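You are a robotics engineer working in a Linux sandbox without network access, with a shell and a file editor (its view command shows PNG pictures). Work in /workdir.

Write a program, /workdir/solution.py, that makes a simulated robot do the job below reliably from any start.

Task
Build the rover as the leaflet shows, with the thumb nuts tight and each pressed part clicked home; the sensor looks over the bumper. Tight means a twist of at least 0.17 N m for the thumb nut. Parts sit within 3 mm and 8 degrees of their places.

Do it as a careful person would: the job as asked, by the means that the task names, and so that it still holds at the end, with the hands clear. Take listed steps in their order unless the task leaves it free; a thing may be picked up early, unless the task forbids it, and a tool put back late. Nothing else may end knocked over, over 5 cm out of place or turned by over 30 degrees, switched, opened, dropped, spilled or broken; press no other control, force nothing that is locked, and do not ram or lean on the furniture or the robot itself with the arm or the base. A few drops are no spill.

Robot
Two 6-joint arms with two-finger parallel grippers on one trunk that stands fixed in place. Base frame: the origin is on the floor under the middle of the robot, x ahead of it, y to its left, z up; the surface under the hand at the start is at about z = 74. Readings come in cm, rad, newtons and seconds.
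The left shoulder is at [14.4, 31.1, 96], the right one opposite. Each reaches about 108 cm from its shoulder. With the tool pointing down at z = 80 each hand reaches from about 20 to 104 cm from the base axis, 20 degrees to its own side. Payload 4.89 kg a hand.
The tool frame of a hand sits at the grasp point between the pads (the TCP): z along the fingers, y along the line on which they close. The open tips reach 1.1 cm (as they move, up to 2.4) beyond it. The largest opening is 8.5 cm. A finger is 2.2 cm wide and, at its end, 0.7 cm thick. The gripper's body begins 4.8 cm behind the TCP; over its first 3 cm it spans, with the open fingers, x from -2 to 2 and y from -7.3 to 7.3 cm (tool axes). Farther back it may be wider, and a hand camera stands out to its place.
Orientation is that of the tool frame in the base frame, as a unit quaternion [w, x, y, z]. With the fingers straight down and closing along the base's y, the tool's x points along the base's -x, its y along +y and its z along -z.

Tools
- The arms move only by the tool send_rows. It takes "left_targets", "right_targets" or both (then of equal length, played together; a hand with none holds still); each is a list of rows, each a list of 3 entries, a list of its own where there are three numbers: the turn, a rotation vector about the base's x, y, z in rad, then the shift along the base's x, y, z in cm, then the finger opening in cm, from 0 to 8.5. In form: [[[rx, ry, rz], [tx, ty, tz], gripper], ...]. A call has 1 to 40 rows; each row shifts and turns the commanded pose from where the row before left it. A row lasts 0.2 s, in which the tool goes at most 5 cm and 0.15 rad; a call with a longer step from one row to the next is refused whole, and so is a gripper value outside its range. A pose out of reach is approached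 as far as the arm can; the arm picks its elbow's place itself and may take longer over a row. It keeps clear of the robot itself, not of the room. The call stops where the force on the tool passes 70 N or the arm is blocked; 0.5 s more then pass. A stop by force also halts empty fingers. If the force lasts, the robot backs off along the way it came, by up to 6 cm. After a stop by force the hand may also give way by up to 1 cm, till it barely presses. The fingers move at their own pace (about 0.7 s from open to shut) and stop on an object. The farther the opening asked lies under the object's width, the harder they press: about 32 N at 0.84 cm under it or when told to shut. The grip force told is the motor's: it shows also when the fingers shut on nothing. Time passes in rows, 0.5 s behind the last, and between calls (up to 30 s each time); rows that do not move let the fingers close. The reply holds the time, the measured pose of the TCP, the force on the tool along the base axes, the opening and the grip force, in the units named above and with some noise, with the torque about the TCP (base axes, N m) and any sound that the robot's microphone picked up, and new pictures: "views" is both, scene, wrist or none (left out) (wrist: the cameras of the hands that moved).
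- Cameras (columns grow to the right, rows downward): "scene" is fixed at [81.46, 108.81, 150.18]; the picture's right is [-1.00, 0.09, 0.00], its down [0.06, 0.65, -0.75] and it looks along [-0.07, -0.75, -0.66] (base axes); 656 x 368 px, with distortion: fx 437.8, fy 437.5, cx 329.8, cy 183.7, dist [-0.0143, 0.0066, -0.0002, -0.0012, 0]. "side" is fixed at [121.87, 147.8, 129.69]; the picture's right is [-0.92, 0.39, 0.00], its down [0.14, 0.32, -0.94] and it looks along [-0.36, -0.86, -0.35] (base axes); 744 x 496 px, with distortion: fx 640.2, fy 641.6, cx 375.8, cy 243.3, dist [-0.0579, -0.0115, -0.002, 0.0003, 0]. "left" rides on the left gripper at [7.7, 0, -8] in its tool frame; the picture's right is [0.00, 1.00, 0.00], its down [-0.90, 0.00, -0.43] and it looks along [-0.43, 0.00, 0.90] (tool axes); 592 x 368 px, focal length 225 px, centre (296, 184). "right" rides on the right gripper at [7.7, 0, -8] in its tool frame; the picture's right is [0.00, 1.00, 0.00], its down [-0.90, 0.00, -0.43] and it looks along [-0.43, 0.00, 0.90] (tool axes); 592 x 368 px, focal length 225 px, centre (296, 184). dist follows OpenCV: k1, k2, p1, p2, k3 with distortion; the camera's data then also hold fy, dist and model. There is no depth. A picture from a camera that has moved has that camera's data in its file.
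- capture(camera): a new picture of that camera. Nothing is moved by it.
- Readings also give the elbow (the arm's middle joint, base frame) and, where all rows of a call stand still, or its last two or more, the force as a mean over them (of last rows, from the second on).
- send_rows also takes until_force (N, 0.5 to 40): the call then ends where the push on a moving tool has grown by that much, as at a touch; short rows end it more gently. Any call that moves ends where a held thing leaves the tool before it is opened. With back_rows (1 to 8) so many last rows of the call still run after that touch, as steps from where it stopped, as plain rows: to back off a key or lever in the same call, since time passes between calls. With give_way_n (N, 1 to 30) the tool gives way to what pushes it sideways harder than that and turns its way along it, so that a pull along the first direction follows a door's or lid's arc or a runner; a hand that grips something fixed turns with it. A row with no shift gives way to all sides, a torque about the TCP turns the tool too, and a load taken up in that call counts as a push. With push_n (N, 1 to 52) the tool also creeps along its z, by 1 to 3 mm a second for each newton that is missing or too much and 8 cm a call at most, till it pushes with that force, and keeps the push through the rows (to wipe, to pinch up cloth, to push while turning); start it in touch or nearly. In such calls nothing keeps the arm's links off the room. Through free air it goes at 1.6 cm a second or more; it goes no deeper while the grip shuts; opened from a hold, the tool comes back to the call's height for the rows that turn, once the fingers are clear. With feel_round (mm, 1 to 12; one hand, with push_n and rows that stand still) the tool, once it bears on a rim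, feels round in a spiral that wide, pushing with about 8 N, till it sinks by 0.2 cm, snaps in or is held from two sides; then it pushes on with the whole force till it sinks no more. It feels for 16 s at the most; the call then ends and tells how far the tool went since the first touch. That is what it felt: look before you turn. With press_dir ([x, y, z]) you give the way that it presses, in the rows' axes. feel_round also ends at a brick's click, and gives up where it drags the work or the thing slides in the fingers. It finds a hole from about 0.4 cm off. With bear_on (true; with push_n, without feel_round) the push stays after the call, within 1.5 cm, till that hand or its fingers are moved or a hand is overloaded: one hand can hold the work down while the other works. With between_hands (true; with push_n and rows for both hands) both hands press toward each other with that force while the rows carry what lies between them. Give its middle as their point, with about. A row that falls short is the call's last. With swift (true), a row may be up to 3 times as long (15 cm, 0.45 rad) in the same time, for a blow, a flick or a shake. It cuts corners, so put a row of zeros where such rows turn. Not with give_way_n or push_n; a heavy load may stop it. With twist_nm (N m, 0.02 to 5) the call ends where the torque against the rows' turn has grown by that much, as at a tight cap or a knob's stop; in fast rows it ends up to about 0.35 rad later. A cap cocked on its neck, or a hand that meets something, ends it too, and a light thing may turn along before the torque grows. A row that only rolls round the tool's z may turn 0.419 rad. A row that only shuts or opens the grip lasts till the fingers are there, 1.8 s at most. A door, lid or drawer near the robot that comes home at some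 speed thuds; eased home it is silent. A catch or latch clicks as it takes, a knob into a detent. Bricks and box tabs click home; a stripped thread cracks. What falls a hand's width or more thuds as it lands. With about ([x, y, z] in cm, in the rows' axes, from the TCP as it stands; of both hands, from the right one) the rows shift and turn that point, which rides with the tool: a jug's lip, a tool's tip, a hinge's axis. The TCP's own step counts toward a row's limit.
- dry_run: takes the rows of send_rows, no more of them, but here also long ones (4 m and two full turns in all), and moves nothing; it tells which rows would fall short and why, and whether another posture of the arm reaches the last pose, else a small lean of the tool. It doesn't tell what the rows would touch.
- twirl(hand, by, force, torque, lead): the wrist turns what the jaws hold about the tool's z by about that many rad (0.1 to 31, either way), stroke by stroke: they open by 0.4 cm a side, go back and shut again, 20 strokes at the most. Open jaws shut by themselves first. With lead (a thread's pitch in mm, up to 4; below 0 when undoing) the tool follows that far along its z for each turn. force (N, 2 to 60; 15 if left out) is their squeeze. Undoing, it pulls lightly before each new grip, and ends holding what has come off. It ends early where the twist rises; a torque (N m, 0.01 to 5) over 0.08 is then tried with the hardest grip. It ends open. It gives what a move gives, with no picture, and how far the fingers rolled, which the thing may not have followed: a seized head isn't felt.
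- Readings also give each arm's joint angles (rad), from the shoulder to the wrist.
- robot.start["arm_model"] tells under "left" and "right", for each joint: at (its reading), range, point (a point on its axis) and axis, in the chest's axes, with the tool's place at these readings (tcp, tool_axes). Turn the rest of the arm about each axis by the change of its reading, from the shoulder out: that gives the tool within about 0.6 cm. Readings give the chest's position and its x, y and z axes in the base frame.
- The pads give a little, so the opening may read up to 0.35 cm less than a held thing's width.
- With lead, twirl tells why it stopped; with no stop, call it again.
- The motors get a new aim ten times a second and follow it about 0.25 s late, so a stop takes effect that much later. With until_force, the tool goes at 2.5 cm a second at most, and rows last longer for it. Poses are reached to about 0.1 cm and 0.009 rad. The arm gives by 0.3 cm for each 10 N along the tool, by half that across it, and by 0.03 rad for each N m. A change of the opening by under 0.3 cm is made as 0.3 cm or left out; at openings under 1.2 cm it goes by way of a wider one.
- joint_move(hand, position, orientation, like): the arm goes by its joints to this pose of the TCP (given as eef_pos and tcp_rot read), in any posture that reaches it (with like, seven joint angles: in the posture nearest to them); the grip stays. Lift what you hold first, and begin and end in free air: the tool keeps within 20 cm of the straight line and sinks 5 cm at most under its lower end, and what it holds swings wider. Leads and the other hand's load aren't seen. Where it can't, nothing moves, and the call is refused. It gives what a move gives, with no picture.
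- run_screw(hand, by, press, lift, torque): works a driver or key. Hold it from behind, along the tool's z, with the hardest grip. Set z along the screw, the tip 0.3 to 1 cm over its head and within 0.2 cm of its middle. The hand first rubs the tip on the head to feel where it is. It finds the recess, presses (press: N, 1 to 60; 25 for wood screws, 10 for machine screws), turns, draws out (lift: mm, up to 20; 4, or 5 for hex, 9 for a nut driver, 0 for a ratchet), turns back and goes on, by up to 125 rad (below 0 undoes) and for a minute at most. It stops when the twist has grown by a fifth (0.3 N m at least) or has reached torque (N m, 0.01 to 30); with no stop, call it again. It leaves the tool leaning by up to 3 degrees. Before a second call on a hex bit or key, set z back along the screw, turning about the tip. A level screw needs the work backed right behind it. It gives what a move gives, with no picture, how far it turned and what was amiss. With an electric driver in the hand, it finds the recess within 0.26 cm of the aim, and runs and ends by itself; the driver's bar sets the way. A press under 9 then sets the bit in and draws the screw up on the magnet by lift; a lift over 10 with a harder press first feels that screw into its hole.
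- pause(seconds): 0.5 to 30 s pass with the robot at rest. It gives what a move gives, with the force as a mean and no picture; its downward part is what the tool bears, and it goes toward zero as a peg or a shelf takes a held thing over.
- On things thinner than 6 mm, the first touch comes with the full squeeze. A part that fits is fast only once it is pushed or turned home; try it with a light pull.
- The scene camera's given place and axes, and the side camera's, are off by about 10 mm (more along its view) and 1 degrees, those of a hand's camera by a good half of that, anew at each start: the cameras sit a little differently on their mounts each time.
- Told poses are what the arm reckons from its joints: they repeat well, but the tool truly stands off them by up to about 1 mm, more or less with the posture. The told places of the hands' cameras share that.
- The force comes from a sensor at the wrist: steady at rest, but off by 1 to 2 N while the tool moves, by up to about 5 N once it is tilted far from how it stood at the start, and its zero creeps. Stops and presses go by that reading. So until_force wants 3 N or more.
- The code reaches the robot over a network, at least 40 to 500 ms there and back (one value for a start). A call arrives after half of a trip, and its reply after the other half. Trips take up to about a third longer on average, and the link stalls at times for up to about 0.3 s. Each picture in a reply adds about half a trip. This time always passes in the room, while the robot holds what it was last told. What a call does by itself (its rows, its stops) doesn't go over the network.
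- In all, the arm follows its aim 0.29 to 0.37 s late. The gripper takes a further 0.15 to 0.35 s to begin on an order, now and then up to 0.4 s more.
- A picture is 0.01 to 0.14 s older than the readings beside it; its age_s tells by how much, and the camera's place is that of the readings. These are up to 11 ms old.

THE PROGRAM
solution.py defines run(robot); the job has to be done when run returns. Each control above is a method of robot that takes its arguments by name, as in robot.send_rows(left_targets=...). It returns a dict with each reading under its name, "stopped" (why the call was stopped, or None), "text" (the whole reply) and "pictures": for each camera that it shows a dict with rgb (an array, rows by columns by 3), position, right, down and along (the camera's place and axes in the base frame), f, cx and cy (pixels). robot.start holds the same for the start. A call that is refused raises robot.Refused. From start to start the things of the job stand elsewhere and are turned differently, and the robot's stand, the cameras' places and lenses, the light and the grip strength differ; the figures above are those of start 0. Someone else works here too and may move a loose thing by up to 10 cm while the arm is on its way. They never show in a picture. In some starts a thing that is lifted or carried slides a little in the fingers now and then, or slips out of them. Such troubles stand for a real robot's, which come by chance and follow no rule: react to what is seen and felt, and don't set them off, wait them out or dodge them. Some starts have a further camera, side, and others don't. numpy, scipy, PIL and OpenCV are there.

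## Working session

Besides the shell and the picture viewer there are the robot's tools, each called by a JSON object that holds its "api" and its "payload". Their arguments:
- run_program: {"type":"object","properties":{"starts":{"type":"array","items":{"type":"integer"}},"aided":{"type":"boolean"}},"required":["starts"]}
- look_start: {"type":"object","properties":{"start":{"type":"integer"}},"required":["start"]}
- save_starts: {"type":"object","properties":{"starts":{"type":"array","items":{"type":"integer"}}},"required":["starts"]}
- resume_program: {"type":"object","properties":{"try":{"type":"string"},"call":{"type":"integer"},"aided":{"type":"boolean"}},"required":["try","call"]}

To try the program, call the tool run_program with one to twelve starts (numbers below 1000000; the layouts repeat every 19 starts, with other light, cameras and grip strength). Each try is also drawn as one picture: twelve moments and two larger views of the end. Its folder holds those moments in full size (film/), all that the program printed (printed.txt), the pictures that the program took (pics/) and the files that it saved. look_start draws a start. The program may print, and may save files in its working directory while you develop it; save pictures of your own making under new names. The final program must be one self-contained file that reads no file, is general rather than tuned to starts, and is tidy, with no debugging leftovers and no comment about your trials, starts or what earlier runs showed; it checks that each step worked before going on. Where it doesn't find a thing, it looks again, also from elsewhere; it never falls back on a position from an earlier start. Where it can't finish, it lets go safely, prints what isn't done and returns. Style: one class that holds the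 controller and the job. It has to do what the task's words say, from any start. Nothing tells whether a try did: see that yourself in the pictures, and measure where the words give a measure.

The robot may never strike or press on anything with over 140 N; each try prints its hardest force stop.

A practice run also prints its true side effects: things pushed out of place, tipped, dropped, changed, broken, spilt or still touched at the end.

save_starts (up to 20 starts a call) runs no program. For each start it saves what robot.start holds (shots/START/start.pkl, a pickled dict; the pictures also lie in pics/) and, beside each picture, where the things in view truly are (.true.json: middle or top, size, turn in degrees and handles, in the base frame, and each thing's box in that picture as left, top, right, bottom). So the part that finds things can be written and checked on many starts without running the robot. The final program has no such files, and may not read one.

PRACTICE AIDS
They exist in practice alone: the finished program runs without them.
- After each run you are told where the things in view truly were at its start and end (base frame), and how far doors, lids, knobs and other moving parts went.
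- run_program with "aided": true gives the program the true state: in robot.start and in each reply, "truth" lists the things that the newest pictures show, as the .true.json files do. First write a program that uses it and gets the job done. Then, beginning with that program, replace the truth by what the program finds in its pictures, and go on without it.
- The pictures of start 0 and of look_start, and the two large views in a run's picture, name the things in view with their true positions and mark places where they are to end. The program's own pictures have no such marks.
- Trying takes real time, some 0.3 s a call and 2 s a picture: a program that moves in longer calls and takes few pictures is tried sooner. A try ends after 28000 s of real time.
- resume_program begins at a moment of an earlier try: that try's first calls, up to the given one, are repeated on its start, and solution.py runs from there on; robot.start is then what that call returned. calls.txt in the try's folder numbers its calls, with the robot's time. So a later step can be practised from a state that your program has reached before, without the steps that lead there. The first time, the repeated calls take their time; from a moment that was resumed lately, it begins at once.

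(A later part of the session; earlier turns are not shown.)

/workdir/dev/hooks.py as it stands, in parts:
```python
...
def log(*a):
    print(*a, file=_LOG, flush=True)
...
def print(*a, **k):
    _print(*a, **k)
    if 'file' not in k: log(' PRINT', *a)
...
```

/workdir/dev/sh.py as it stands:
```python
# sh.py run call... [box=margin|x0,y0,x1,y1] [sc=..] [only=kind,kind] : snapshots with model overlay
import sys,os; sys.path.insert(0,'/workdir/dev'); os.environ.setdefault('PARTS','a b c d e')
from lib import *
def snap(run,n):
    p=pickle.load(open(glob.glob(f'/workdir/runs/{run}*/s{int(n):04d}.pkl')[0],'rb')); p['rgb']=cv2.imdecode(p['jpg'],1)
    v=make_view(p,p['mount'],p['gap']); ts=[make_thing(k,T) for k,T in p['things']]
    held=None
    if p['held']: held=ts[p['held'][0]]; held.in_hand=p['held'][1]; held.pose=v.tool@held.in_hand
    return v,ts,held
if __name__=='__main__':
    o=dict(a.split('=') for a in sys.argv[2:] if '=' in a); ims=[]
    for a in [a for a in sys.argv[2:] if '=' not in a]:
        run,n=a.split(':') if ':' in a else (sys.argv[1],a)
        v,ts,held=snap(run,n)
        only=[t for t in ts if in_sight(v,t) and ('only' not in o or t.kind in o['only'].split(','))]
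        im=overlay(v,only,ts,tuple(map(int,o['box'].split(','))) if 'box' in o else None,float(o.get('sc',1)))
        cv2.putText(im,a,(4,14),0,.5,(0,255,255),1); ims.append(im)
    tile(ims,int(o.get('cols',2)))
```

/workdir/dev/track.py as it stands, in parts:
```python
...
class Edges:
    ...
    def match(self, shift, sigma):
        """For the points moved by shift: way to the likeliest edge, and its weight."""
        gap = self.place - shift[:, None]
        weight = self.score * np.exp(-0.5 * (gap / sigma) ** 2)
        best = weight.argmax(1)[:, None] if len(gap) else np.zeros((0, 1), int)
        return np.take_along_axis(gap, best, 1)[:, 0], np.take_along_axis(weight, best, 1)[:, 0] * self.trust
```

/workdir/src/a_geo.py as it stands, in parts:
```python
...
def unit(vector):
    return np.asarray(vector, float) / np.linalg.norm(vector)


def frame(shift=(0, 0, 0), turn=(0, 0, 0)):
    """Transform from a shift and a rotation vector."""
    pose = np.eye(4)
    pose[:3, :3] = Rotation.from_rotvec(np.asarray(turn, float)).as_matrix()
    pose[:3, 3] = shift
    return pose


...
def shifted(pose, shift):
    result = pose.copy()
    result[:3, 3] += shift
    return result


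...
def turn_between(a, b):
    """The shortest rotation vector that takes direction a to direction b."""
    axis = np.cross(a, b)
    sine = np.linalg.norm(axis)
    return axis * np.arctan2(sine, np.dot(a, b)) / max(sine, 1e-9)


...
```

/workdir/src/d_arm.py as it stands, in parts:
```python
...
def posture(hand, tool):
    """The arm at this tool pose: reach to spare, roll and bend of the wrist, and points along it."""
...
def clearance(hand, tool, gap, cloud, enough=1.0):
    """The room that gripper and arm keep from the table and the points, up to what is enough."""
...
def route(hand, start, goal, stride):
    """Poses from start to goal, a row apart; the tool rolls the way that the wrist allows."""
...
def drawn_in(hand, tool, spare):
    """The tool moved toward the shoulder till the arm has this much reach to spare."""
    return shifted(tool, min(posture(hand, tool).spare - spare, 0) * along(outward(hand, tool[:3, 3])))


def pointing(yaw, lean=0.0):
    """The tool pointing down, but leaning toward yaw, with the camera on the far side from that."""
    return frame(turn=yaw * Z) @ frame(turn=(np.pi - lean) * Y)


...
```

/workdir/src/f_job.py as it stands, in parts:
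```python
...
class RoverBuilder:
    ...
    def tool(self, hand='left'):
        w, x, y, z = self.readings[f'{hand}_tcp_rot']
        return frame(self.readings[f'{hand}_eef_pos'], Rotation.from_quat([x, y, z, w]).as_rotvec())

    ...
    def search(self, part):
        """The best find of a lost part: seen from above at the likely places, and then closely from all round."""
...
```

{"api": "run_program", "payload": {"starts": [106,107,108,109,110,111,112,113], "aided": true}}

```text
start 106: the program ran to its end; ended at 1008 s after 528 calls; force stops 0; side effects: none; picture: runs/032_start106/film.png
truly, at the start (base frame, cm): rover chassis middle [85.5, 29.2, 77.4], turned -141.0 degrees; gear motor middle [93.6, 42.5, 75.2], turned 70.0 degrees; gear motor middle [102.6, 34.0, 75.2], turned 38.0 degrees; rover battery middle [98.6, 56.9, 75.1], turned -146.0 degrees; spacer middle [63.3, 33.9, 75.8], turned -151.0 degrees; spacer middle [57.1, 28.1, 75.8], turned -116.0 degrees; spacer middle [53.7, 26.4, 75.8], turned -141.0 degrees; rover deck middle [68.8, 20.2, 76.3], turned -112.0 degrees; motor clip middle [84.5, 50.4, 75.5], turned -146.0 degrees; rover wheel middle [112.5, 54.4, 77.6], turned -62.0 degrees; motor clip middle [81.6, 44.8, 75.5], turned -156.0 degrees; rover wheel middle [107.5, 52.0, 77.6], turned -62.0 degrees; bumper middle [91.8, 57.6, 75.1], turned -134.0 degrees; thumb nut middle [49.8, 21.1, 74.6], turned -130.0 degrees; thumb nut middle [46.2, 17.6, 74.6], turned -133.0 degrees; thumb nut middle [43.8, 9.3, 74.6], turned -131.0 degrees
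truly, at the end (base frame, cm): rover chassis middle [85.2, 28.8, 77.4], turned -139.0 degrees; gear motor middle [93.6, 42.5, 75.2], turned 70.0 degrees; gear motor middle [102.6, 34.0, 75.2], turned 38.0 degrees; rover battery middle [98.6, 56.9, 75.1], turned -146.0 degrees; spacer middle [67.8, 34.5, 75.8], turned 81.0 degrees; spacer middle [57.1, 28.1, 75.8], turned -116.0 degrees; spacer middle [53.7, 26.4, 75.8], turned -141.0 degrees; rover deck middle [68.8, 20.3, 76.3], turned -110.0 degrees; motor clip middle [84.5, 50.4, 75.5], turned -146.0 degrees; rover wheel middle [112.5, 54.4, 77.6], turned -62.0 degrees; motor clip middle [81.6, 44.8, 75.5], turned -156.0 degrees; rover wheel middle [107.5, 52.0, 77.6], turned -62.0 degrees; bumper middle [91.8, 57.6, 75.1], turned -134.0 degrees; thumb nut middle [49.8, 21.1, 74.6], turned -130.0 degrees; thumb nut middle [76.8, 40.7, 74.6], turned -28.0 degrees; thumb nut middle [60.3, 13.6, 75.3], turned 163.0 degrees

start 107: the program ran to its end; ended at 946 s after 451 calls; force stops 0; side effects: rover spacer on the floor; picture: runs/032_start107/film.png
truly, at the start (base frame, cm): rover chassis middle [79.8, 31.9, 77.4], turned -118.0 degrees; gear motor middle [97.1, 45.1, 75.2], turned 62.0 degrees; gear motor middle [103.8, 40.3, 75.2], turned 77.0 degrees; rover battery middle [100.9, 58.5, 75.1], turned -144.0 degrees; spacer middle [69.1, 27.2, 75.8], turned -136.0 degrees; spacer middle [64.4, 29.4, 75.8], turned -125.0 degrees; spacer middle [57.5, 23.7, 75.8], turned -173.0 degrees; rover deck middle [66.7, 16.3, 76.3], turned -133.0 degrees; motor clip middle [95.6, 37.6, 75.5], turned -142.0 degrees; rover wheel middle [111.5, 53.1, 77.6], turned -71.0 degrees; motor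 clip middle [89.4, 42.3, 75.5], turned -115.0 degrees; rover wheel middle [106.1, 51.6, 77.6], turned -71.0 degrees; bumper middle [84.2, 52.1, 75.1], turned -108.0 degrees; thumb nut middle [50.9, 20.6, 74.6], turned -142.0 degrees; thumb nut middle [45.3, 16.0, 74.6], turned -144.0 degrees; thumb nut middle [47.5, 11.4, 74.6], turned -136.0 degrees
truly, at the end (base frame, cm): rover chassis middle [79.3, 31.6, 77.4], turned -117.0 degrees; gear motor middle [97.1, 45.1, 75.2], turned 62.0 degrees; gear motor middle [103.8, 40.3, 75.2], turned 77.0 degrees; rover battery middle [100.9, 58.5, 75.1], turned -144.0 degrees; spacer middle [52.9, 81.3, 0.7], turned 36.0 degrees; spacer middle [64.4, 29.4, 75.8], turned -125.0 degrees; spacer middle [57.5, 23.7, 75.8], turned -173.0 degrees; rover deck middle [66.7, 16.4, 76.3], turned -133.0 degrees; motor clip middle [95.6, 37.6, 75.5], turned -142.0 degrees; rover wheel middle [111.5, 53.1, 77.6], turned -71.0 degrees; motor clip middle [89.4, 42.3, 75.5], turned -115.0 degrees; rover wheel middle [106.1, 51.6, 77.6], turned -71.0 degrees; bumper middle [84.2, 52.1, 75.1], turned -108.0 degrees; thumb nut middle [83.0, 16.3, 74.6], turned -135.0 degrees; thumb nut middle [80.0, 10.4, 74.6], turned 45.0 degrees; thumb nut middle [47.5, 11.4, 74.6], turned -136.0 degrees

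start 108: the program ran to its end; ended at 1064 s after 601 calls; force stops 0; side effects: rover spacer on the floor; picture: runs/032_start108/film.png
truly, at the start (base frame, cm): rover chassis middle [83.0, 27.7, 77.4], turned -117.0 degrees; gear motor middle [101.1, 30.7, 75.2], turned 25.0 degrees; gear motor middle [94.6, 40.4, 75.2], turned 65.0 degrees; rover battery middle [101.0, 54.7, 75.1], turned -142.0 degrees; spacer middle [68.8, 33.1, 75.8], turned -112.0 degrees; spacer middle [60.7, 32.7, 75.8], turned -114.0 degrees; spacer middle [55.3, 24.9, 75.8], turned -134.0 degrees; rover deck middle [66.4, 17.5, 76.3], turned -151.0 degrees; motor clip middle [81.8, 51.1, 75.5], turned -165.0 degrees; rover wheel middle [111.1, 53.1, 77.6], turned -37.0 degrees; motor clip middle [82.2, 44.6, 75.5], turned -139.0 degrees; rover wheel middle [107.4, 48.8, 77.6], turned -37.0 degrees; bumper middle [91.3, 62.4, 75.1], turned -140.0 degrees; thumb nut middle [50.3, 19.3, 74.6], turned -122.0 degrees; thumb nut middle [45.6, 17.3, 74.6], turned -140.0 degrees; thumb nut middle [42.1, 4.3, 74.6], turned -154.0 degrees
truly, at the end (base frame, cm): rover chassis middle [83.0, 27.7, 77.4], turned -117.0 degrees; gear motor middle [101.1, 30.7, 75.2], turned 25.0 degrees; gear motor middle [94.6, 40.4, 75.2], turned 65.0 degrees; rover battery middle [101.0, 54.7, 75.1], turned -142.0 degrees; spacer middle [61.6, 36.2, 74.7], turned 170.0 degrees; spacer middle [-3.0, 43.5, 0.7], turned 50.0 degrees; spacer middle [55.3, 24.9, 75.8], turned -134.0 degrees; rover deck middle [66.5, 17.6, 76.3], turned -151.0 degrees; motor clip middle [81.8, 51.1, 75.5], turned -165.0 degrees; rover wheel middle [111.1, 53.1, 77.6], turned -37.0 degrees; motor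 clip middle [82.2, 44.6, 75.5], turned -139.0 degrees; rover wheel middle [107.4, 48.8, 77.6], turned -37.0 degrees; bumper middle [91.3, 62.4, 75.1], turned -140.0 degrees; thumb nut middle [73.9, 40.3, 74.6], turned -121.0 degrees; thumb nut middle [45.6, 17.3, 74.6], turned -140.0 degrees; thumb nut middle [52.7, 16.3, 74.6], turned 47.0 degrees

start 109: the program ran to its end; ended at 1059 s after 547 calls; force stops 0; side effects: rover nut on the floor; picture: runs/032_start109/film.png
truly, at the start (base frame, cm): rover chassis middle [85.9, 30.1, 77.4], turned -120.0 degrees; gear motor middle [96.9, 46.3, 75.2], turned 57.0 degrees; gear motor middle [102.2, 35.7, 75.2], turned 19.0 degrees; rover battery middle [102.2, 58.5, 75.1], turned -137.0 degrees; spacer middle [65.3, 34.9, 75.8], turned -122.0 degrees; spacer middle [60.0, 26.9, 75.8], turned -156.0 degrees; spacer middle [55.9, 28.7, 75.8], turned -144.0 degrees; rover deck middle [67.6, 17.3, 76.3], turned -107.0 degrees; motor clip middle [95.0, 38.1, 75.5], turned -157.0 degrees; rover wheel middle [111.7, 56.2, 77.6], turned -35.0 degrees; motor clip middle [91.2, 42.9, 75.5], turned -130.0 degrees; rover wheel middle [108.2, 51.8, 77.6], turned -35.0 degrees; bumper middle [90.5, 60.9, 75.1], turned -137.0 degrees; thumb nut middle [52.2, 20.0, 74.6], turned -157.0 degrees; thumb nut middle [47.1, 17.0, 74.6], turned -142.0 degrees; thumb nut middle [43.7, 8.8, 74.6], turned -132.0 degrees
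truly, at the end (base frame, cm): rover chassis middle [85.9, 30.1, 77.4], turned -120.0 degrees; gear motor middle [96.9, 46.3, 75.2], turned 57.0 degrees; gear motor middle [102.2, 35.7, 75.2], turned 19.0 degrees; rover battery middle [102.2, 58.5, 75.1], turned -137.0 degrees; spacer middle [65.3, 34.9, 75.8], turned -122.0 degrees; spacer middle [60.0, 26.9, 75.8], turned -156.0 degrees; spacer middle [55.9, 28.7, 75.8], turned -144.0 degrees; rover deck middle [67.5, 17.2, 76.3], turned -106.0 degrees; motor clip middle [95.0, 38.1, 75.5], turned -157.0 degrees; rover wheel middle [111.7, 56.2, 77.6], turned -35.0 degrees; motor clip middle [91.2, 42.9, 75.5], turned -130.0 degrees; rover wheel middle [108.2, 51.8, 77.6], turned -35.0 degrees; bumper middle [90.5, 60.9, 75.1], turned -137.0 degrees; thumb nut middle [177.4, 54.3, 0.6], turned -155.0 degrees; thumb nut middle [47.1, 17.0, 74.6], turned -142.0 degrees; thumb nut middle [73.9, 37.5, 74.6], turned -45.0 degrees

start 110: the program ran to its end; ended at 1043 s after 468 calls; force stops 0; side effects: rover spacer on the floor; rover nut on the floor; picture: runs/032_start110/film.png
truly, at the start (base frame, cm): rover chassis middle [82.7, 27.9, 77.4], turned -118.0 degrees; gear motor middle [90.4, 39.7, 75.2], turned 47.0 degrees; gear motor middle [101.6, 23.8, 75.2], turned 69.0 degrees; rover battery middle [101.1, 58.4, 75.1], turned -138.0 degrees; spacer middle [64.3, 35.3, 75.8], turned -138.0 degrees; spacer middle [55.7, 28.2, 75.8], turned -117.0 degrees; spacer middle [60.5, 32.3, 75.8], turned -151.0 degrees; rover deck middle [66.2, 15.7, 76.3], turned -131.0 degrees; motor clip middle [93.1, 48.2, 75.5], turned -134.0 degrees; rover wheel middle [108.7, 54.0, 77.6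], turned -51.0 degrees; motor clip middle [98.7, 45.2, 75.5], turned -137.0 degrees; rover wheel middle [104.1, 50.7, 77.6], turned -51.0 degrees; bumper middle [84.7, 53.3, 75.1], turned -121.0 degrees; thumb nut middle [52.0, 16.8, 74.6], turned -136.0 degrees; thumb nut middle [46.1, 17.7, 74.6], turned -119.0 degrees; thumb nut middle [40.0, 7.9, 74.6], turned -167.0 degrees
truly, at the end (base frame, cm): rover chassis middle [82.7, 27.9, 77.4], turned -118.0 degrees; gear motor middle [90.4, 39.7, 75.2], turned 47.0 degrees; gear motor middle [101.6, 23.8, 75.2], turned 69.0 degrees; rover battery middle [101.1, 58.4, 75.1], turned -138.0 degrees; spacer middle [70.8, 52.9, 0.7], turned -6.0 degrees; spacer middle [82.9, 13.4, 75.8], turned -128.0 degrees; spacer middle [60.5, 32.3, 75.8], turned -151.0 degrees; rover deck middle [66.5, 16.0, 76.3], turned -134.0 degrees; motor clip middle [93.1, 48.2, 75.5], turned -134.0 degrees; rover wheel middle [108.7, 54.0, 77.6], turned -51.0 degrees; motor clip middle [98.7, 45.2, 75.5], turned -137.0 degrees; rover wheel middle [104.1, 50.7, 77.6], turned -51.0 degrees; bumper middle [84.7, 53.3, 75.1], turned -121.0 degrees; thumb nut middle [64.5, 60.3, 0.6], turned -180.0 degrees; thumb nut middle [46.1, 17.7, 74.6], turned -119.0 degrees; thumb nut middle [40.0, 7.9, 74.6], turned -167.0 degrees

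start 111: the program ran to its end; ended at 1223 s after 664 calls; force stops 0; side effects: rover nut on the floor; picture: runs/032_start111/film.png
truly, at the start (base frame, cm): rover chassis middle [85.6, 29.7, 77.4], turned -121.0 degrees; gear motor middle [96.6, 42.9, 75.2], turned 57.0 degrees; gear motor middle [102.0, 35.5, 75.2], turned 48.0 degrees; rover battery middle [100.3, 59.8, 75.1], turned -99.0 degrees; spacer middle [65.0, 28.3, 75.8], turned -126.0 degrees; spacer middle [66.2, 36.2, 75.8], turned -148.0 degrees; spacer middle [55.7, 27.3, 75.8], turned -159.0 degrees; rover deck middle [70.7, 17.8, 76.3], turned -131.0 degrees; motor clip middle [95.4, 49.8, 75.5], turned -132.0 degrees; rover wheel middle [111.2, 56.1, 77.6], turned -19.0 degrees; motor clip middle [88.1, 43.3, 75.5], turned -158.0 degrees; rover wheel middle [109.0, 50.9, 77.6], turned -19.0 degrees; bumper middle [88.5, 55.6, 75.1], turned -136.0 degrees; thumb nut middle [50.1, 20.1, 74.6], turned -150.0 degrees; thumb nut middle [46.0, 15.2, 74.6], turned -118.0 degrees; thumb nut middle [42.7, 9.8, 74.6], turned -142.0 degrees
truly, at the end (base frame, cm):

start 112: the program ran to its end; ended at 1134 s after 612 calls; force stops 0; side effects: none; picture: runs/032_start112/film.png
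truly, at the start (base frame, cm): rover chassis middle [86.6, 28.3, 77.4], turned -168.0 degrees; gear motor middle [98.7, 45.3, 75.2], turned 41.0 degrees; gear motor middle [102.3, 40.6, 75.2], turned 20.0 degrees; rover battery middle [97.7, 56.3, 75.1], turned -152.0 degrees; spacer middle [69.0, 32.4, 75.8], turned -139.0 degrees; spacer middle [63.0, 31.6, 75.8], turned -105.0 degrees; spacer middle [54.2, 24.1, 75.8], turned -135.0 degrees; rover deck middle [69.1, 19.8, 76.3], turned -137.0 degrees; motor clip middle [91.9, 53.0, 75.5], turned -136.0 degrees; rover wheel middle [112.9, 54.5, 77.6], turned -66.0 degrees; motor clip middle [81.1, 45.1, 75.5], turned -125.0 degrees; rover wheel middle [107.7, 52.5, 77.6], turned -66.0 degrees; bumper middle [84.5, 54.2, 75.1], turned -150.0 degrees; thumb nut middle [50.5, 19.8, 74.6], turned -152.0 degrees; thumb nut middle [45.3, 16.1, 74.6], turned -137.0 degrees; thumb nut middle [41.7, 6.1, 74.6], turned -154.0 degrees
truly, at the end (base frame, cm): rover chassis middle [86.6, 28.3, 77.4], turned -168.0 degrees; gear motor middle [98.7, 45.3, 75.2], turned 41.0 degrees; gear motor middle [102.3, 40.6, 75.2], turned 20.0 degrees; rover battery middle [97.7, 56.3, 75.1], turned -152.0 degrees; spacer middle [69.0, 32.4, 75.8], turned -139.0 degrees; spacer middle [63.0, 31.6, 75.8], turned -105.0 degrees; spacer middle [54.2, 24.1, 75.8], turned -135.0 degrees; rover deck middle [68.8, 19.5, 76.3], turned -141.0 degrees; motor clip middle [91.9, 53.0, 75.5], turned -136.0 degrees; rover wheel middle [112.9, 54.5, 77.6], turned -66.0 degrees; motor clip middle [81.1, 45.1, 75.5], turned -125.0 degrees; rover wheel middle [107.7, 52.5, 77.6], turned -66.0 degrees; bumper middle [84.5, 54.2, 75.1], turned -150.0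 degrees; thumb nut middle [76.9, 4.2, 74.6], turned 65.0 degrees; thumb nut middle [73.8, 40.5, 74.6], turned -168.0 degrees; thumb nut middle [85.8, 13.4, 74.6], turned 126.0 degrees

start 113: the program ran to its end; ended at 1001 s after 513 calls; force stops 0; side effects: none; picture: runs/032_start113/film.png
truly, at the start (base frame, cm): rover chassis middle [81.9, 25.9, 77.4], turned -123.0 degrees; gear motor middle [94.6, 42.3, 75.2], turned 45.0 degrees; gear motor middle [101.8, 40.2, 75.2], turned 62.0 degrees; rover battery middle [98.9, 58.6, 75.1], turned -132.0 degrees; spacer middle [62.7, 34.9, 75.8], turned -109.0 degrees; spacer middle [60.7, 29.5, 75.8], turned -99.0 degrees; spacer middle [52.1, 24.5, 75.8], turned -147.0 degrees; rover deck middle [68.7, 17.8, 76.3], turned -135.0 degrees; motor clip middle [86.6, 40.2, 75.5], turned -150.0 degrees; rover wheel middle [107.6, 54.4, 77.6], turned -44.0 degrees; motor clip middle [92.6, 33.3, 75.5], turned -160.0 degrees; rover wheel middle [103.5, 50.6, 77.6], turned -44.0 degrees; bumper middle [94.1, 61.4, 75.1], turned -144.0 degrees; thumb nut middle [58.8, 14.9, 74.6], turned -158.0 degrees; thumb nut middle [50.9, 20.1, 74.6], turned -141.0 degrees; thumb nut middle [44.4, 14.2, 74.6], turned -157.0 degrees
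truly, at the end (base frame, cm): rover chassis middle [81.9, 25.9, 77.4], turned -123.0 degrees; gear motor middle [94.6, 42.3, 75.2], turned 45.0 degrees; gear motor middle [101.8, 40.2, 75.2], turned 62.0 degrees; rover battery middle [98.9, 58.6, 75.1], turned -132.0 degrees; spacer middle [62.7, 34.9, 75.8], turned -109.0 degrees; spacer middle [60.7, 29.5, 75.8], turned -99.0 degrees; spacer middle [52.1, 24.5, 75.8], turned -147.0 degrees; rover deck middle [69.0, 17.9, 76.3], turned -138.0 degrees; motor clip middle [86.6, 40.2, 75.5], turned -150.0 degrees; rover wheel middle [107.6, 54.4, 77.6], turned -44.0 degrees; motor clip middle [92.6, 33.3, 75.5], turned -160.0 degrees; rover wheel middle [103.5, 50.6, 77.6], turned -44.0 degrees; bumper middle [94.1, 61.4, 75.1], turned -144.0 degrees; thumb nut middle [58.9, 14.8, 74.6], turned -158.0 degrees; thumb nut middle [50.9, 20.1, 74.6], turned -141.0 degrees; thumb nut middle [70.8, 37.5, 74.6], turned -156.0 degrees
```

```bash
cd /workdir; cat > dev/dt.py <<'E'
# compact digest of a drop test
import sys,glob,re
for d in sorted(glob.glob(f'/workdir/runs/{sys.argv[1]}_start*')):
    print(d[-3:],end='')
    for l in open(d+'/log.txt'):
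        l=re.sub(r'(\d\.\d)\d',r'\1',re.sub(r' +',' ',l.strip()))
        if re.match(r'== \d\d_',l) and 'cpu' not in l: print('\n ',l.split()[1],'#'+l.split()[4],end=' ')
        elif l.startswith('INJECT'): print('drop',end=' ')
        elif l.startswith('pick'): print('p'+re.search(r'lean(\d+)',l)[1],end=' ')
        elif l.startswith('SETDOWN'): print('s'+l.split()[-1],end=' ')
        elif l.startswith('DRAG '): print('drag',end=' ')
        elif l.startswith('FOUND'):
            m=re.search(r'up\[.*?([-\d.]+) ?\] like([\d.]+)',l); t=re.search(r'TRUE \[(.*)\] tilt (\d+)',l); e=''
            if m and t:
                p=[float(x) for x in re.search(r'\[(.*?)\]',l)[1].split()]; q=eval(t[1]); e=sum((a-b)**2 for a,b in zip(p,q))**.5
                e=f'/t{t[2]}'+(f' OFF{e:.1f}' if e>.4 else '')
            print(f"<{l.split()[1][:3]} {m and m[1]} l{m and m[2]}{e}>" if m else f'<{l.split()[1][:3]} none>',end=' ')
        elif l.startswith('RESULT'): print('=>',re.sub(r'TRUE \[.*\]','',' '.join(l.split()[2:])),end=' ')
        elif l.startswith('PRINT') and 'not found' not in l: print('!'+l[10:].replace(' out of the fingers','')[:34]+'!',end=' ')
    print()
E
python3 dev/dt.py 032 | sed -E 's/p0 drop ![a-z]+ slipped!/D/'
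```

```text
106
  01_nut #22 D <nut 1. l0.6/t0> p0 => held #61  tilt 0 s0 
  02_nut #68 D <nut 0.0 l0.5/t90> p49 s40 p0 => held #120  tilt 1 s0 
  03_nut #127 D <nut -1. l0.7/t180> p50 s40 <nut 0.0 l0.7/t90> p29 s60 p0 => held #212  tilt 1 s0 
  04_spacer #219 D <spa 0. l0.8/t90> p30 s60 p0 => held #271  tilt 0 s0 
  05_controller #278 D <con 1. l0.8> p0 => held #317 s0 
  06_beacon #324 D <bea none> <bea none> => FAILED 
  07_nut #477 D => FAILED 
  08_antenna #492 p0 !hand has no free way! => FAILED 
  09_nut #498 p0 !hand has no free way! => FAILED 
  11_controller #504 p0 !hand has no free way! => FAILED 
  12_nut #510 p0 !hand has no free way! => FAILED 
  14_spacer #516 p0 !hand has no free way! => FAILED 
  16_spacer #522 p0 !hand has no free way! => FAILED 
107
  01_nut #18 D <nut 1. l0.8/t0> p15 s15 p0 => held #74  tilt 0 s0 
  02_controller #81 D <con -1. l0.9> p30 s60 <con -0. l0.8> p30 s60 p0 => held #164 s0 
  03_nut #171 D <nut -1. l0.8/t180> p60 s30 <nut -0.0 l0.9/t90> p18 s60 p0 => held #258  tilt 0 s0 
  04_spacer #265 D <spa 0.9 l0.4/t0 OFF53.2> drag !spacer is out of reach! <spa 0.9 l0.5/t0 OFF56.4> drag !spacer is out of reach! => FAILED 
  05_beacon #388 D => FAILED 
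  06_antenna #403 p0 !hand has no free way! => FAILED 
  08_sensor #409 p0 !hand has no free way! => FAILED 
  09_nut #415 p0 !hand has no free way! => FAILED 
  10_controller #421 p0 !hand has no free way! => FAILED 
  12_nut #427 p0 !hand has no free way! => FAILED 
  18_spacer #433 p0 !hand has no free way! => FAILED 
  19_nut #439 p0 !hand has no free way! => FAILED 
  21_spacer #445 p0 !hand has no free way! => FAILED 
108
  01_controller #18 D <con 1. l0.8> p0 => held #58 s0 
  02_beacon #67 D <bea -0.0 l0.7> p32 s60 p0 => held #121 s0 
  03_sensor #128 D <sen 1. l0.6> p0 => held #170 s0 
  04_nut #177 D <nut 1. l0.8/t0> p0 <spa 1. l0.9/t0> p0 => held #240  tilt 0 s0 
  05_nut #247 D <nut 1. l0.8/t0> p0 <spa 0. l0.8/t90> <spa 0.1 l0.4/t0 OFF52.8> p0 => held #395  tilt 1 s1 
  06_controller #404 D <con 1. l0.9> p0 => held #443 s1 
  07_nut #450 D <nut -0.6 l0.8/t129> p12 s40 <nut 0. l0.7/t90> p30 s40 p0 => held #535  tilt 2 s0 
  08_sensor #542 D <sen 0.0 l0.6> p50 s40 p0 => held #594 s0 
109
  01_nut #18 D <nut 1. l0.7/t0> p0 => held #58  tilt 0 s1 
  02_beacon #65 D <bea -0.0 l0.9> p25 s60 p0 => held #119 s0 
  03_nut #126 D <nut 1. l0.8/t0> p0 => held #164  tilt 1 s1 
  04_beacon #171 D <bea -0.0 l0.8> p34 s60 p0 => held #226 s0 
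  05_antenna #233 D <ant 0.1 l0.7> drag <ant -0.1 l0.6> drag <ant -0.1 l0.8> p31 !fingers missed the antenna! <ant -0.1 l0.7> p31 !fingers missed the antenna! => FAILED 
  06_nut #346 D => FAILED 
  07_beacon #363 p0 !hand has no free way! <bea 1. l0.9> p0 => held #394 s0 
  08_controller #401 D <con 0.9 l0.9> p10 => held #440 !left hand was stopped: stopped in ! s0 <con 1. l0.9> p0 => held #479 s0 
  09_nut #486 D <nut 1. l0.9/t0> p20 s20 p0 => held #540  tilt 1 s0 
110
  01_controller #18 D <con 1. l0.8> p0 <spa 1. l0.8/t0> p0 => held #79 s0 
  02_nut #86 D <nut 0.0 l0.3/t0 OFF50.0> drag !nut is out of reach! <nut -1. l0.3/t0 OFF50.2> <spa none> => FAILED 
  03_spacer #300 D <spa 0.0 l0.7/t90> drag <spa 0. l0.8/t90> p30 s60 p0 => held #377  tilt 0 s0 
  04_beacon #384 D <bea -0.0 l0.7> drag <bea -0.0 l0.8> p24 s60 p0 => held #461 s0 
111
  01_beacon #18 D <bea -0.0 l0.8> p0 s5 <bea -0.0 l0.8> p25 s60 p0 p0 => held #106 s0 
  02_nut #113 D <nut -1. l0.7/t180> p25 s60 <nut 0. l0.7/t90 OFF0.4> p50 s40 p0 => held #198  tilt 180 s1 
  03_nut #205 D <nut none> <nut 0.9 l0.4> p0 <nut none> => FAILED 
  04_spacer #412 D <spa 1. l0.7> p0 => held #451 s0 
  05_sensor #460 <spa 0.9 l0.4> D <sen -1. l0.6> p30 s59 <sen -0. l0.7> p30 s60 p0 => held #657 s0 
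112
  01_nut #20 D <nut 1. l0.8/t0> p0 => held #59  tilt 1 s0 
  02_antenna #66 D <ant 1. l0.9> p0 => held #107 s0 
  03_nut #114 D <nut -0.0 l0.5/t90> p22 s60 p0 => held #218  tilt 1 s1 
  04_controller #225 D <con 1. l0.9> p0 => held #264 s0 
  05_beacon #271 D <bea -0.0 l0.9> p24 s60 p0 => held #325 s1 
  06_nut #332 p0 <nut 1. l0.8/t0> D <nut 0. l0.7/t90> p25 s60 p0 => held #403  tilt 159 !nut slipped! <nut -1. l0.8/t180> p55 s35 <nut -0. l0.9/t90> p20 s60 p0 => held #479  tilt 1 s0 
  07_nut #486 D <nut 1. l0.9/t0> p0 => held #524  tilt 1 s0 
  08_nut #531 D <nut -1. l0.8/t180> p30 s60 <nut 1. l0.9/t0> p0 => held #605  tilt 1 s0 
113
  01_nut #18 D <nut 1. l0.9/t0> p0 => held #56  tilt 1 s0 
  02_beacon #65 D <bea -0.0 l0.8> p30 s61 p0 <bea -0.0 l0.6> drag <bea -0.0 l0.8> p15 s0 <bea -0.0 l0.8> p30 s61 p0 <bea -0.1 l0.8> p41 s54 p0 => held #241 s0 
  03_beacon #248 D <bea 1. l0.9> p0 => held #287 s0 
  04_beacon #294 D <bea -0.0 l0.9> p5 s10 <bea -0.0 l0.8> p15 s61 <bea 1. l0.9> p0 => held #398 s0 
  05_sensor #405 D <sen -0. l0.6> p30 s60 p0 => held #460 s0 
  06_controller #467 D <con 1. l0.9> p0 => held #506 s0 
```

```bash
cd /workdir && sed -n '/== 07_nut/,/== 09_nut/p' runs/032_start106/log.txt | cut -c1-175 | tail -22; echo; sed -n '/== 05_beacon/,/== 06_antenna/p' runs/032_start107/log.txt | cut -c1-175 | tail -14; echo; sed -n '/== 05_antenna/,/== 06_nut/p' runs/032_start109/log.txt | grep -A9 "FOUND" | tail -24| cut -c1-175
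```

```text
  #487 t891.6 send_ l n1 [0. 0. 0.]  -> [70.23, 25.91, 83.52] F[-1.7 -0.5  2. ] M[ 0.15 -0.33  0.03] g1.87/0.1  
  #488 t893.4 send_ l n5 [4.16 1.96 1.96] {'until_force': 15} -> [72.26, 26.96, 84.54] F[-1.9 -0.5  2.2] M[ 0.17 -0.37  0.06] g1.87/0.2 {' as far as the arm can': 'row 3 (row 
  #489 t895.1 send_ l n1 [0. 0. 0.]  -> [72.23, 26.97, 84.53] F[-2.3 -0.2  1.8] M[ 0.13 -0.36  0.1 ] g8.51/0.2  
 PRINT the rover was not found again
  #490 t900.2 send_ l n1 [0. 0. 0.]  -> [72.23, 26.97, 84.53] F[-2.5 -0.3  2.2] M[ 0.15 -0.42  0.1 ] g8.51/0.0  
  #491 t901.2 send_ l n5 [4.16 1.96 1.96] {'until_force': 15} -> [72.28, 27.09, 84.61] F[-1.5 -0.5  1.7] M[ 0.13 -0.28  0.01] g8.51/0.0 {' as far as the arm can': 'row 1 (row 
  #492 t902.2 send_ l n1 [0. 0. 0.]  -> [72.26, 27.07, 84.59] F[-2.1 -1.2  1.9] M[ 0.18 -0.35 -0.03] g8.51/0.1  
 PRINT the rover was not found again
 RESULT nut FAILED
== 08_antenna after call 492
 pick antenna at [55.05  2.31 74.  ] up1.00 w1.45 lean0 spare29.7 roll0.1
 PRINT the hand has no free way
  #493 t907.5 send_ l n1 [0. 0. 0.]  -> [72.26, 27.07, 84.59] F[-1.8 -0.9  2. ] M[ 0.17 -0.35 -0.01] g8.51/0.1  
  #494 t908.5 send_ l n5 [4.15 1.97 1.97] {'until_force': 15} -> [72.38, 27.16, 84.69] F[-2.  -0.7  1.5] M[ 0.14 -0.31  0.02] g8.51/0.1 {' as far as the arm can': 'row 1 (row 
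  #495 t909.5 send_ l n1 [0. 0. 0.]  -> [72.37, 27.15, 84.69] F[-1.9 -0.5  1.8] M[ 0.15 -0.34  0.04] g8.51/0.0  
 PRINT the rover was not found again
  #496 t915.1 send_ l n1 [0. 0. 0.]  -> [72.37, 27.15, 84.69] F[-1.9 -0.9  1.7] M[ 0.16 -0.32 -0.01] g8.51/0.0  
  #497 t916.3 send_ l n6 [4.14 1.96 2.  ] {'until_force': 15} -> [72.4, 27.27, 84.77] F[-2.2 -0.5  0.8] M[ 0.08 -0.23  0.07] g8.51/0.2 {' as far as the arm can': 'row 1 (row 1
  #498 t917.2 send_ l n1 [0. 0. 0.]  -> [72.4, 27.28, 84.75] F[-2.1 -0.3  0.6] M[ 0.07 -0.2   0.09] g8.51/0.1  
 PRINT the rover was not found again
 RESULT antenna FAILED
== 09_nut after call 498

 INJECT beacon at [68.97 10.08 84.29] tilt 0.7 speed 8
  #396 t795.2 send_ l n5 [5.43 6.24 0.  ]  -> [71.23, 12.59, 84.24] F[ 0.9 -0.7  0. ] M[ 0.08  0.11 -0.1 ] g8.51/0.0  
  #397 t797.1 send_ l n1 [0. 0. 0.]  -> [71.23, 12.58, 84.24] F[ 0.7 -0.6 -0.1] M[ 0.06  0.08 -0.08] g0.91/0.0  
 PRINT the beacon slipped out of the fingers
  #398 t798.5 send_ l n1 [0. 0. 0.]  -> [71.23, 12.58, 84.24] F[ 0.9 -0.6  0.2] M[ 0.05  0.09 -0.08] g1.52/0.0  
  #399 t800.6 send_ l n6 [ 3.21 -0.75  3.76] {'until_force': 15} -> [72.84, 12.24, 86.22] F[0.6 0.2 0. ] M[-0.02  0.09 -0.01] g1.52/0.0 {' as far as the arm can': 'row 4 (row 
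  #400 t802.4 send_ l n1 [0. 0. 0.]  -> [72.82, 12.24, 86.21] F[0.4 0.5 0.3] M[-0.06  0.04  0.02] g8.51/0.0  
 PRINT the rover was not found again
  #401 t807.2 send_ l n1 [0. 0. 0.]  -> [72.82, 12.24, 86.21] F[0.3 0.7 0.2] M[-0.08  0.04  0.02] g8.51/0.1  
  #402 t808.3 send_ l n5 [ 3.2  -0.75  3.77] {'until_force': 15} -> [72.9, 12.24, 86.45] F[ 1.5 -0.6 -0.4] M[ 0.07  0.21 -0.06] g8.51/0.1 {' as far as the arm can': 'row 1 (ro
  #403 t809.3 send_ l n1 [0. 0. 0.]  -> [72.9, 12.24, 86.43] F[ 1.4 -0.5 -0.5] M[ 0.06  0.2  -0.06] g8.51/0.0  
 PRINT the rover was not found again
 RESULT beacon FAILED
== 06_antenna after call 403

 LOST antenna [68.94  2.68 75.16]
  #296 t580.8 send_ l n2 [0.   0.   6.81]  -> [68.4, 3.23, 89.07] F[-0.2  0.  -0.6] M[ 0.02  0.   -0.01] g0.0/24.6  
--
 FOUND antenna [65.7   5.16 74.75] up[ 0.99 -0.   -0.11] like0.82 
 pick antenna at [68.81  3.   75.16] up-0.11 w1.45 lean31 spare32.9 roll0.3
  #314 t617.3 send_ l n14 [-1.66  0.17 -3.28]  -> [64.85, 5.88, 81.01] F[1.  0.  0.1] M[ 0.01  0.18 -0.03] g2.79/0.0  
  #315 look
 shows antenna True sup0.60 d [-0.   -0.02 -0.05] r[-0.1 -0.   0. ]
  #316 t618.6 send_ l n1 [ 0.45 -0.33 -0.86]  -> [65.23, 5.5, 80.15] F[ 0.5 -0.1  0. ] M[0.01 0.1  0.01] g2.79/0.2  
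  #317 t621.0 send_ l n8 [ 1.48 -1.04 -3.  ] {'until_force': 8} -> [66.72, 4.5, 77.17] F[0.4 0.4 0.4] M[-0.03  0.12 -0.03] g2.79/0.0  
  #318 t622.6 send_ l n1 [0. 0. 0.]  -> [66.79, 4.51, 77.2] F[0.6 0.  0.1] M[ 0.    0.1  -0.01] g2.04/37.3  
 PRINT the fingers missed the antenna
  #319 t624.7 send_ l n1 [0. 0. 0.]  -> [66.79, 4.51, 77.2] F[0.5 0.3 0.3] M[-0.03  0.12 -0.03] g2.6/0.0  
--
 FOUND antenna [65.7   5.18 74.75] up[ 0.99 -0.   -0.11] like0.79 
 pick antenna at [68.81  3.02 75.16] up-0.11 w1.45 lean31 spare33.0 roll0.3
  #342 t671.0 send_ l n14 [-1.65  0.15 -3.29]  -> [64.87, 5.85, 80.96] F[ 0.8 -0.3  0. ] M[0.06 0.13 0.  ] g2.73/0.2  
  #343 look
 shows antenna True sup0.61 d [-0.   -0.03 -0.04] r[-0.1 -0.   0. ]
  #344 t672.2 send_ l n1 [ 0.45 -0.34 -0.86]  -> [65.3, 5.51, 80.1] F[0.4 0.  0.2] M[0.   0.09 0.  ] g2.73/0.1  
  #345 t674.4 send_ l n7 [ 1.48 -1.04 -3.  ] {'until_force': 8} -> [66.81, 4.44, 77.11] F[0.6 0.1 0. ] M[0.   0.12 0.01] g2.73/0.0  
  #346 t675.8 send_ l n1 [0. 0. 0.]  -> [66.8, 4.45, 77.1] F[0.6 0.  0.1] M[0.01 0.11 0.  ] g2.04/37.6  
 PRINT the fingers missed the antenna
 RESULT antenna FAILED
```

View /workdir/runs/032_start106/film/11_1008s.png

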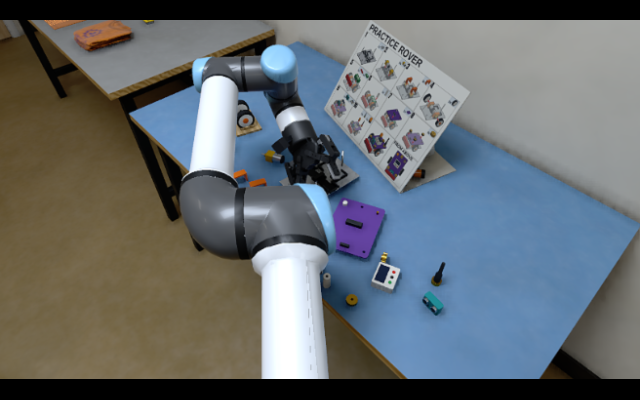

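```bash
cd /workdir && export OMP_NUM_THREADS=1 && cat > /tmp/t.py <<'E'
import sys,os; sys.path.insert(0,'/workdir/dev'); os.environ['PARTS']='a b c d'
from lib import *
for p,z in (((72.82,12.24,86.21),(-.64,.15,-.75)),((72.23,26.97,84.53),(-.83,-.39,-.39))):
    t=frame(p,turn_between(-Z,unit(z)))@pointing(0); a=posture('left',t); print(a.spare,a.askew,a.roll)
    for h,s in ((89,3),(95,5),(95,15),(108,25)):
        c=drawn_in('left',shifted(t,(h-t[2,3])*Z),s); print(h,s,[round(posture('left',q).spare,1) for q in route('left',t,c,1.5)][:8],round(posture('left',c).askew,2))
E
python3 /tmp/t.py; sed -n '/== 02_beacon/,/== 03_/p' runs/032_start113/log.txt | sed -n '/FOUND/,$p' | head -28 | cut -c1-170
```

```text
-0.017573156921912414 0.002454725711635716 -0.23302033491275995
89 3 [np.float64(0.7), np.float64(1.5), np.float64(2.2), np.float64(3.0)] 0.0
95 5 [np.float64(0.7), np.float64(1.3), np.float64(1.9), np.float64(2.5), np.float64(3.1), np.float64(3.7), np.float64(4.2), np.float64(4.8)] 0.01
95 15 [np.float64(1.2), np.float64(2.3), np.float64(3.5), np.float64(4.6), np.float64(5.8), np.float64(6.9), np.float64(8.0), np.float64(9.1)] 0.03
108 25 [np.float64(1.0), np.float64(2.1), np.float64(3.1), np.float64(4.1), np.float64(5.1), np.float64(6.1), np.float64(7.0), np.float64(8.0)] 0.07
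-0.009123489993626777 0.3139094766622506 0.29819077491854296
89 3 [np.float64(0.8), np.float64(1.5), np.float64(2.2), np.float64(2.9)] 0.3
95 5 [np.float64(0.6), np.float64(1.2), np.float64(1.8), np.float64(2.3), np.float64(2.9), np.float64(3.4), np.float64(3.9), np.float64(4.4)] 0.29
95 15 [np.float64(1.1), np.float64(2.2), np.float64(3.3), np.float64(4.3), np.float64(5.4), np.float64(6.5), np.float64(7.5), np.float64(8.5)] 0.25
108 25 [np.float64(1.1), np.float64(2.1), np.float64(3.2), np.float64(4.2), np.float64(5.2), np.float64(6.2), np.float64(7.2), np.float64(8.1)] 0.17
 FOUND beacon [61.11  6.24 75.14] up[ 1.   -0.   -0.08] like0.87 
 pick beacon at [59.47  6.28 75.27] up-0.08 w2.2 lean30 spare14.6 roll2.9
  #98 t212.2 send_ l n5 [ 2.09 -0.55 -3.7 ]  -> [63.95, 6.24, 81.04] F[-0.7 -1.4  0. ] M[ 0.17 -0.08 -0.11] g3.53/0.1  
  #99 look
 shows beacon True sup0.59 d [-0.01  0.04 -0.11] r[-0.5 -0.   0. ]
  #100 t213.7 send_ l n1 [-0.6  -0.06 -0.87]  -> [63.32, 6.19, 80.13] F[-0.1 -1.2  0.3] M[ 0.16 -0.01 -0.08] g3.53/0.1  
  #101 t215.9 send_ l n7 [-1.73  0.06 -3.04] {'until_force': 8} -> [61.61, 6.23, 77.13] F[-0.1 -1.1  0.3] M[ 0.16 -0.01 -0.1 ] g3.53/0.1  
  #102 t217.5 send_ l n1 [0. 0. 0.]  -> [61.61, 6.23, 77.13] F[-0.3 -1.1  0.2] M[ 0.16 -0.02 -0.11] g2.32/35.0  
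  #103 t218.9 send_ l n3 [0. 0. 3.]  -> [61.6, 6.22, 80.08] F[-0.6 -1.4 -0.9] M[ 0.19  0.02 -0.11] g2.32/34.7  
  #104 look
 load beacon d [-0.    0.02 -0.02] r[-0.  -0.1  0. ]  
  #105 t224.2 send_ l n11 [-1.75 -1.85  1.32]  -> [59.83, 4.38, 81.44] F[1.8 1.9 0. ] M[-0.14  0.13 -0.2 ] g2.32/34.9  
  #106 look
 load beacon d [ 0.05  0.   -0.02] r[ 0.  -0.1 -0. ]  
  #107 t227.3 send_ l n9 [-0.01  0.   -4.25] {'until_force': 8} -> [59.85, 4.37, 77.19] F[1.7 1.9 0.9] M[-0.16  0.23 -0.18] g2.32/34.5  
  #108 t230.1 send_ l n10 [ 0.  0. -1.] {'until_force': 3.5} -> [59.91, 4.34, 78.35] F[1.6 1.7 0.4] M[-0.13  0.18 -0.15] g2.32/34.9 {' something, up to 80 N': '', 'e, tru
  #109 t231.6 send_ l n1 [0. 0. 0.]  -> [59.91, 4.35, 78.35] F[1.6 1.4 0.3] M[-0.11  0.15 -0.13] g2.92/0.1 {'e, trunk or arm so far': '79 N', 'stops so far': 1} 
  #110 t233.2 send_ l n4 [-3.92  0.01  2.22]  -> [55.97, 4.38, 80.51] F[2.  1.7 0.3] M[-0.13  0.15 -0.18] g2.92/0.2 {'e, trunk or arm so far': '79 N', 'stops so far': 1} 
 SETDOWN beacon [61.89  4.32 75.65] lost False lean 61
 pick beacon at [61.89  4.32 74.  ] up1.00 w2.2 lean0 spare25.4 roll0.4
  #111 t238.6 send_ l n18 [ 5.9  -0.04  0.76]  -> [61.86, 4.4, 81.25] F[-0.3  0.1 -0.5] M[-0.02 -0.04  0.  ] g3.53/0.3 {'e, trunk or arm so far': '79 N', 'stops so far': 
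  #112 look
 shows beacon False sup0.00 d [-0.36  0.06 -0.  ] r[ 0. -0. -0.]
 LOST beacon [61.89  4.32 74.  ]
  #113 t240.5 send_ l n2 [0.   0.   7.67]  -> [61.94, 4.36, 88.95] F[ 0.2 -0.2 -0.4] M[ 0.01  0.05 -0.02] g3.53/0.0 {'e, trunk or arm so far': '79 N', 'stops so far': 1} 
  #114 t242.9 send_ l n8 [-0.11 -0.34  1.9 ]  -> [61.87, 4.01, 90.84] F[ 0.1  0.6 -0.5] M[-0.1   0.01  0.  ] g3.53/0.0 {'e, trunk or arm so far': '79 N', 'stops so far': 
  #115 look
  #116 t246.0 send_ l n9 [0.41 0.14 0.  ]  -> [62.26, 4.22, 90.83] F[-0.5  0.1  0.1] M[-0.03 -0.07  0.  ] g3.53/0.0 {'e, trunk or arm so far': '79 N', 'stops so far': 1} 
```

```bash
cd /workdir && export OMP_NUM_THREADS=1 && grep "#108 " runs/032_start113/log.txt | cut -c150-600; grep -n "something, up" runs/0*/log.txt | cut -c1-60; grep -c . runs/032_start113/calls.txt; grep -n -i "N\b" runs/032_start113/calls.txt | head -5; sed -n 1,3p runs/032_start113/calls.txt;  grep -h "trunk or arm so far" runs/0*/log.txt | grep -o "'[0-9]* N'" | sort | uniq -c
```

```text
to 80 N': '', 'e, trunk or arm so far': '79 N', 'stops so far': 1} STOP  the arm was blocked (forearm on something outside); the comm
runs/032_start113/log.txt:162:  #108 t230.1 send_ l n10 [ 0.
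runs/032_start113/log.txt:277:  #197 t413.9 send_ l n10 [ 0.
513
1 2.6 s send_rows
2 3.6 s send_rows
3 6.0 s send_rows
    298 '79 N'
```

```bash
cd /workdir && export OMP_NUM_THREADS=1 && sed -n '277p' runs/032_start113/log.txt | cut -c1-400; grep -l "arm was blocked" runs/0*/log.txt; cat > /tmp/t.py <<'E'
import sys,os; sys.path.insert(0,'/workdir/dev'); os.environ['PARTS']='a b c d'
from lib import *
from sh import snap
v,ts,held=snap('032_start113',106); t=v.tool.copy()
for z in (77.19,76.6,76.2):
    t[2,3]=z; a=posture('left',t); print(z,t[:3,2],a.spare,a.askew,a.roll,'\n',a.chain, clearance('left',t,2.9,np.zeros((1,3))))
E
python3 /tmp/t.py; ls runs/032_start113/film
```

```text
  #197 t413.9 send_ l n10 [ 0.  0. -1.] {'until_force': 3.5} -> [60.08, 4.21, 78.42] F[ 2.1  1.7 -0.2] M[-0.14  0.11 -0.17] g2.36/34.9 {' something, up to 80 N': '', 'e, trunk or arm so far': '79 N', 'stops so far': 2} STOP  the arm was blocked (forearm on something outside); the comm
runs/032_start113/log.txt
77.19 [ 0.869  0.001 -0.495] 36.652707070781126 0.47835681593764373 2.819431148860589 
 [[ 35.6    22.536 119.479]
 [ 41.465  18.679  80.912]
 [ 34.102   7.483  80.912]
 [ 38.813   4.385  89.171]
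 [ 46.632   4.396  84.715]] 0.9122314553837612
76.6 [ 0.869  0.001 -0.495] 36.45168216238862 0.47835681593764373 2.819431148860589 
 [[ 35.888  22.346 118.95 ]
 [ 41.465  18.679  80.322]
 [ 34.102   7.483  80.322]
 [ 38.813   4.385  88.581]
 [ 46.632   4.396  84.125]] 0.32223145538375775
76.2 [ 0.869  0.001 -0.495] 36.31153800833087 0.47835681593764373 2.819431148860589 
 [[ 36.079  22.22  118.589]
 [ 41.465  18.679  79.922]
 [ 34.102   7.483  79.922]
 [ 38.813   4.385  88.181]
 [ 46.632   4.396  83.725]] -0.07776854461623373
00_0s.png
01_49s.png
02_94s.png
03_126s.png
04_183s.png
05_227s.png
06_318s.png
07_400s.png
08_551s.png
09_686s.png
10_906s.png
11_1001s.png
```

```bash
cd /workdir && python3 - <<'E'
import cv2,numpy as np
a=[cv2.imread(f'runs/032_start113/film/{n}.png') for n in ('05_227s','07_400s')]
cv2.imwrite('/tmp/a.png',np.hstack([cv2.resize(i,None,fx=1.3,fy=1.3) for i in a]))
E
```

```text
(no output)
```

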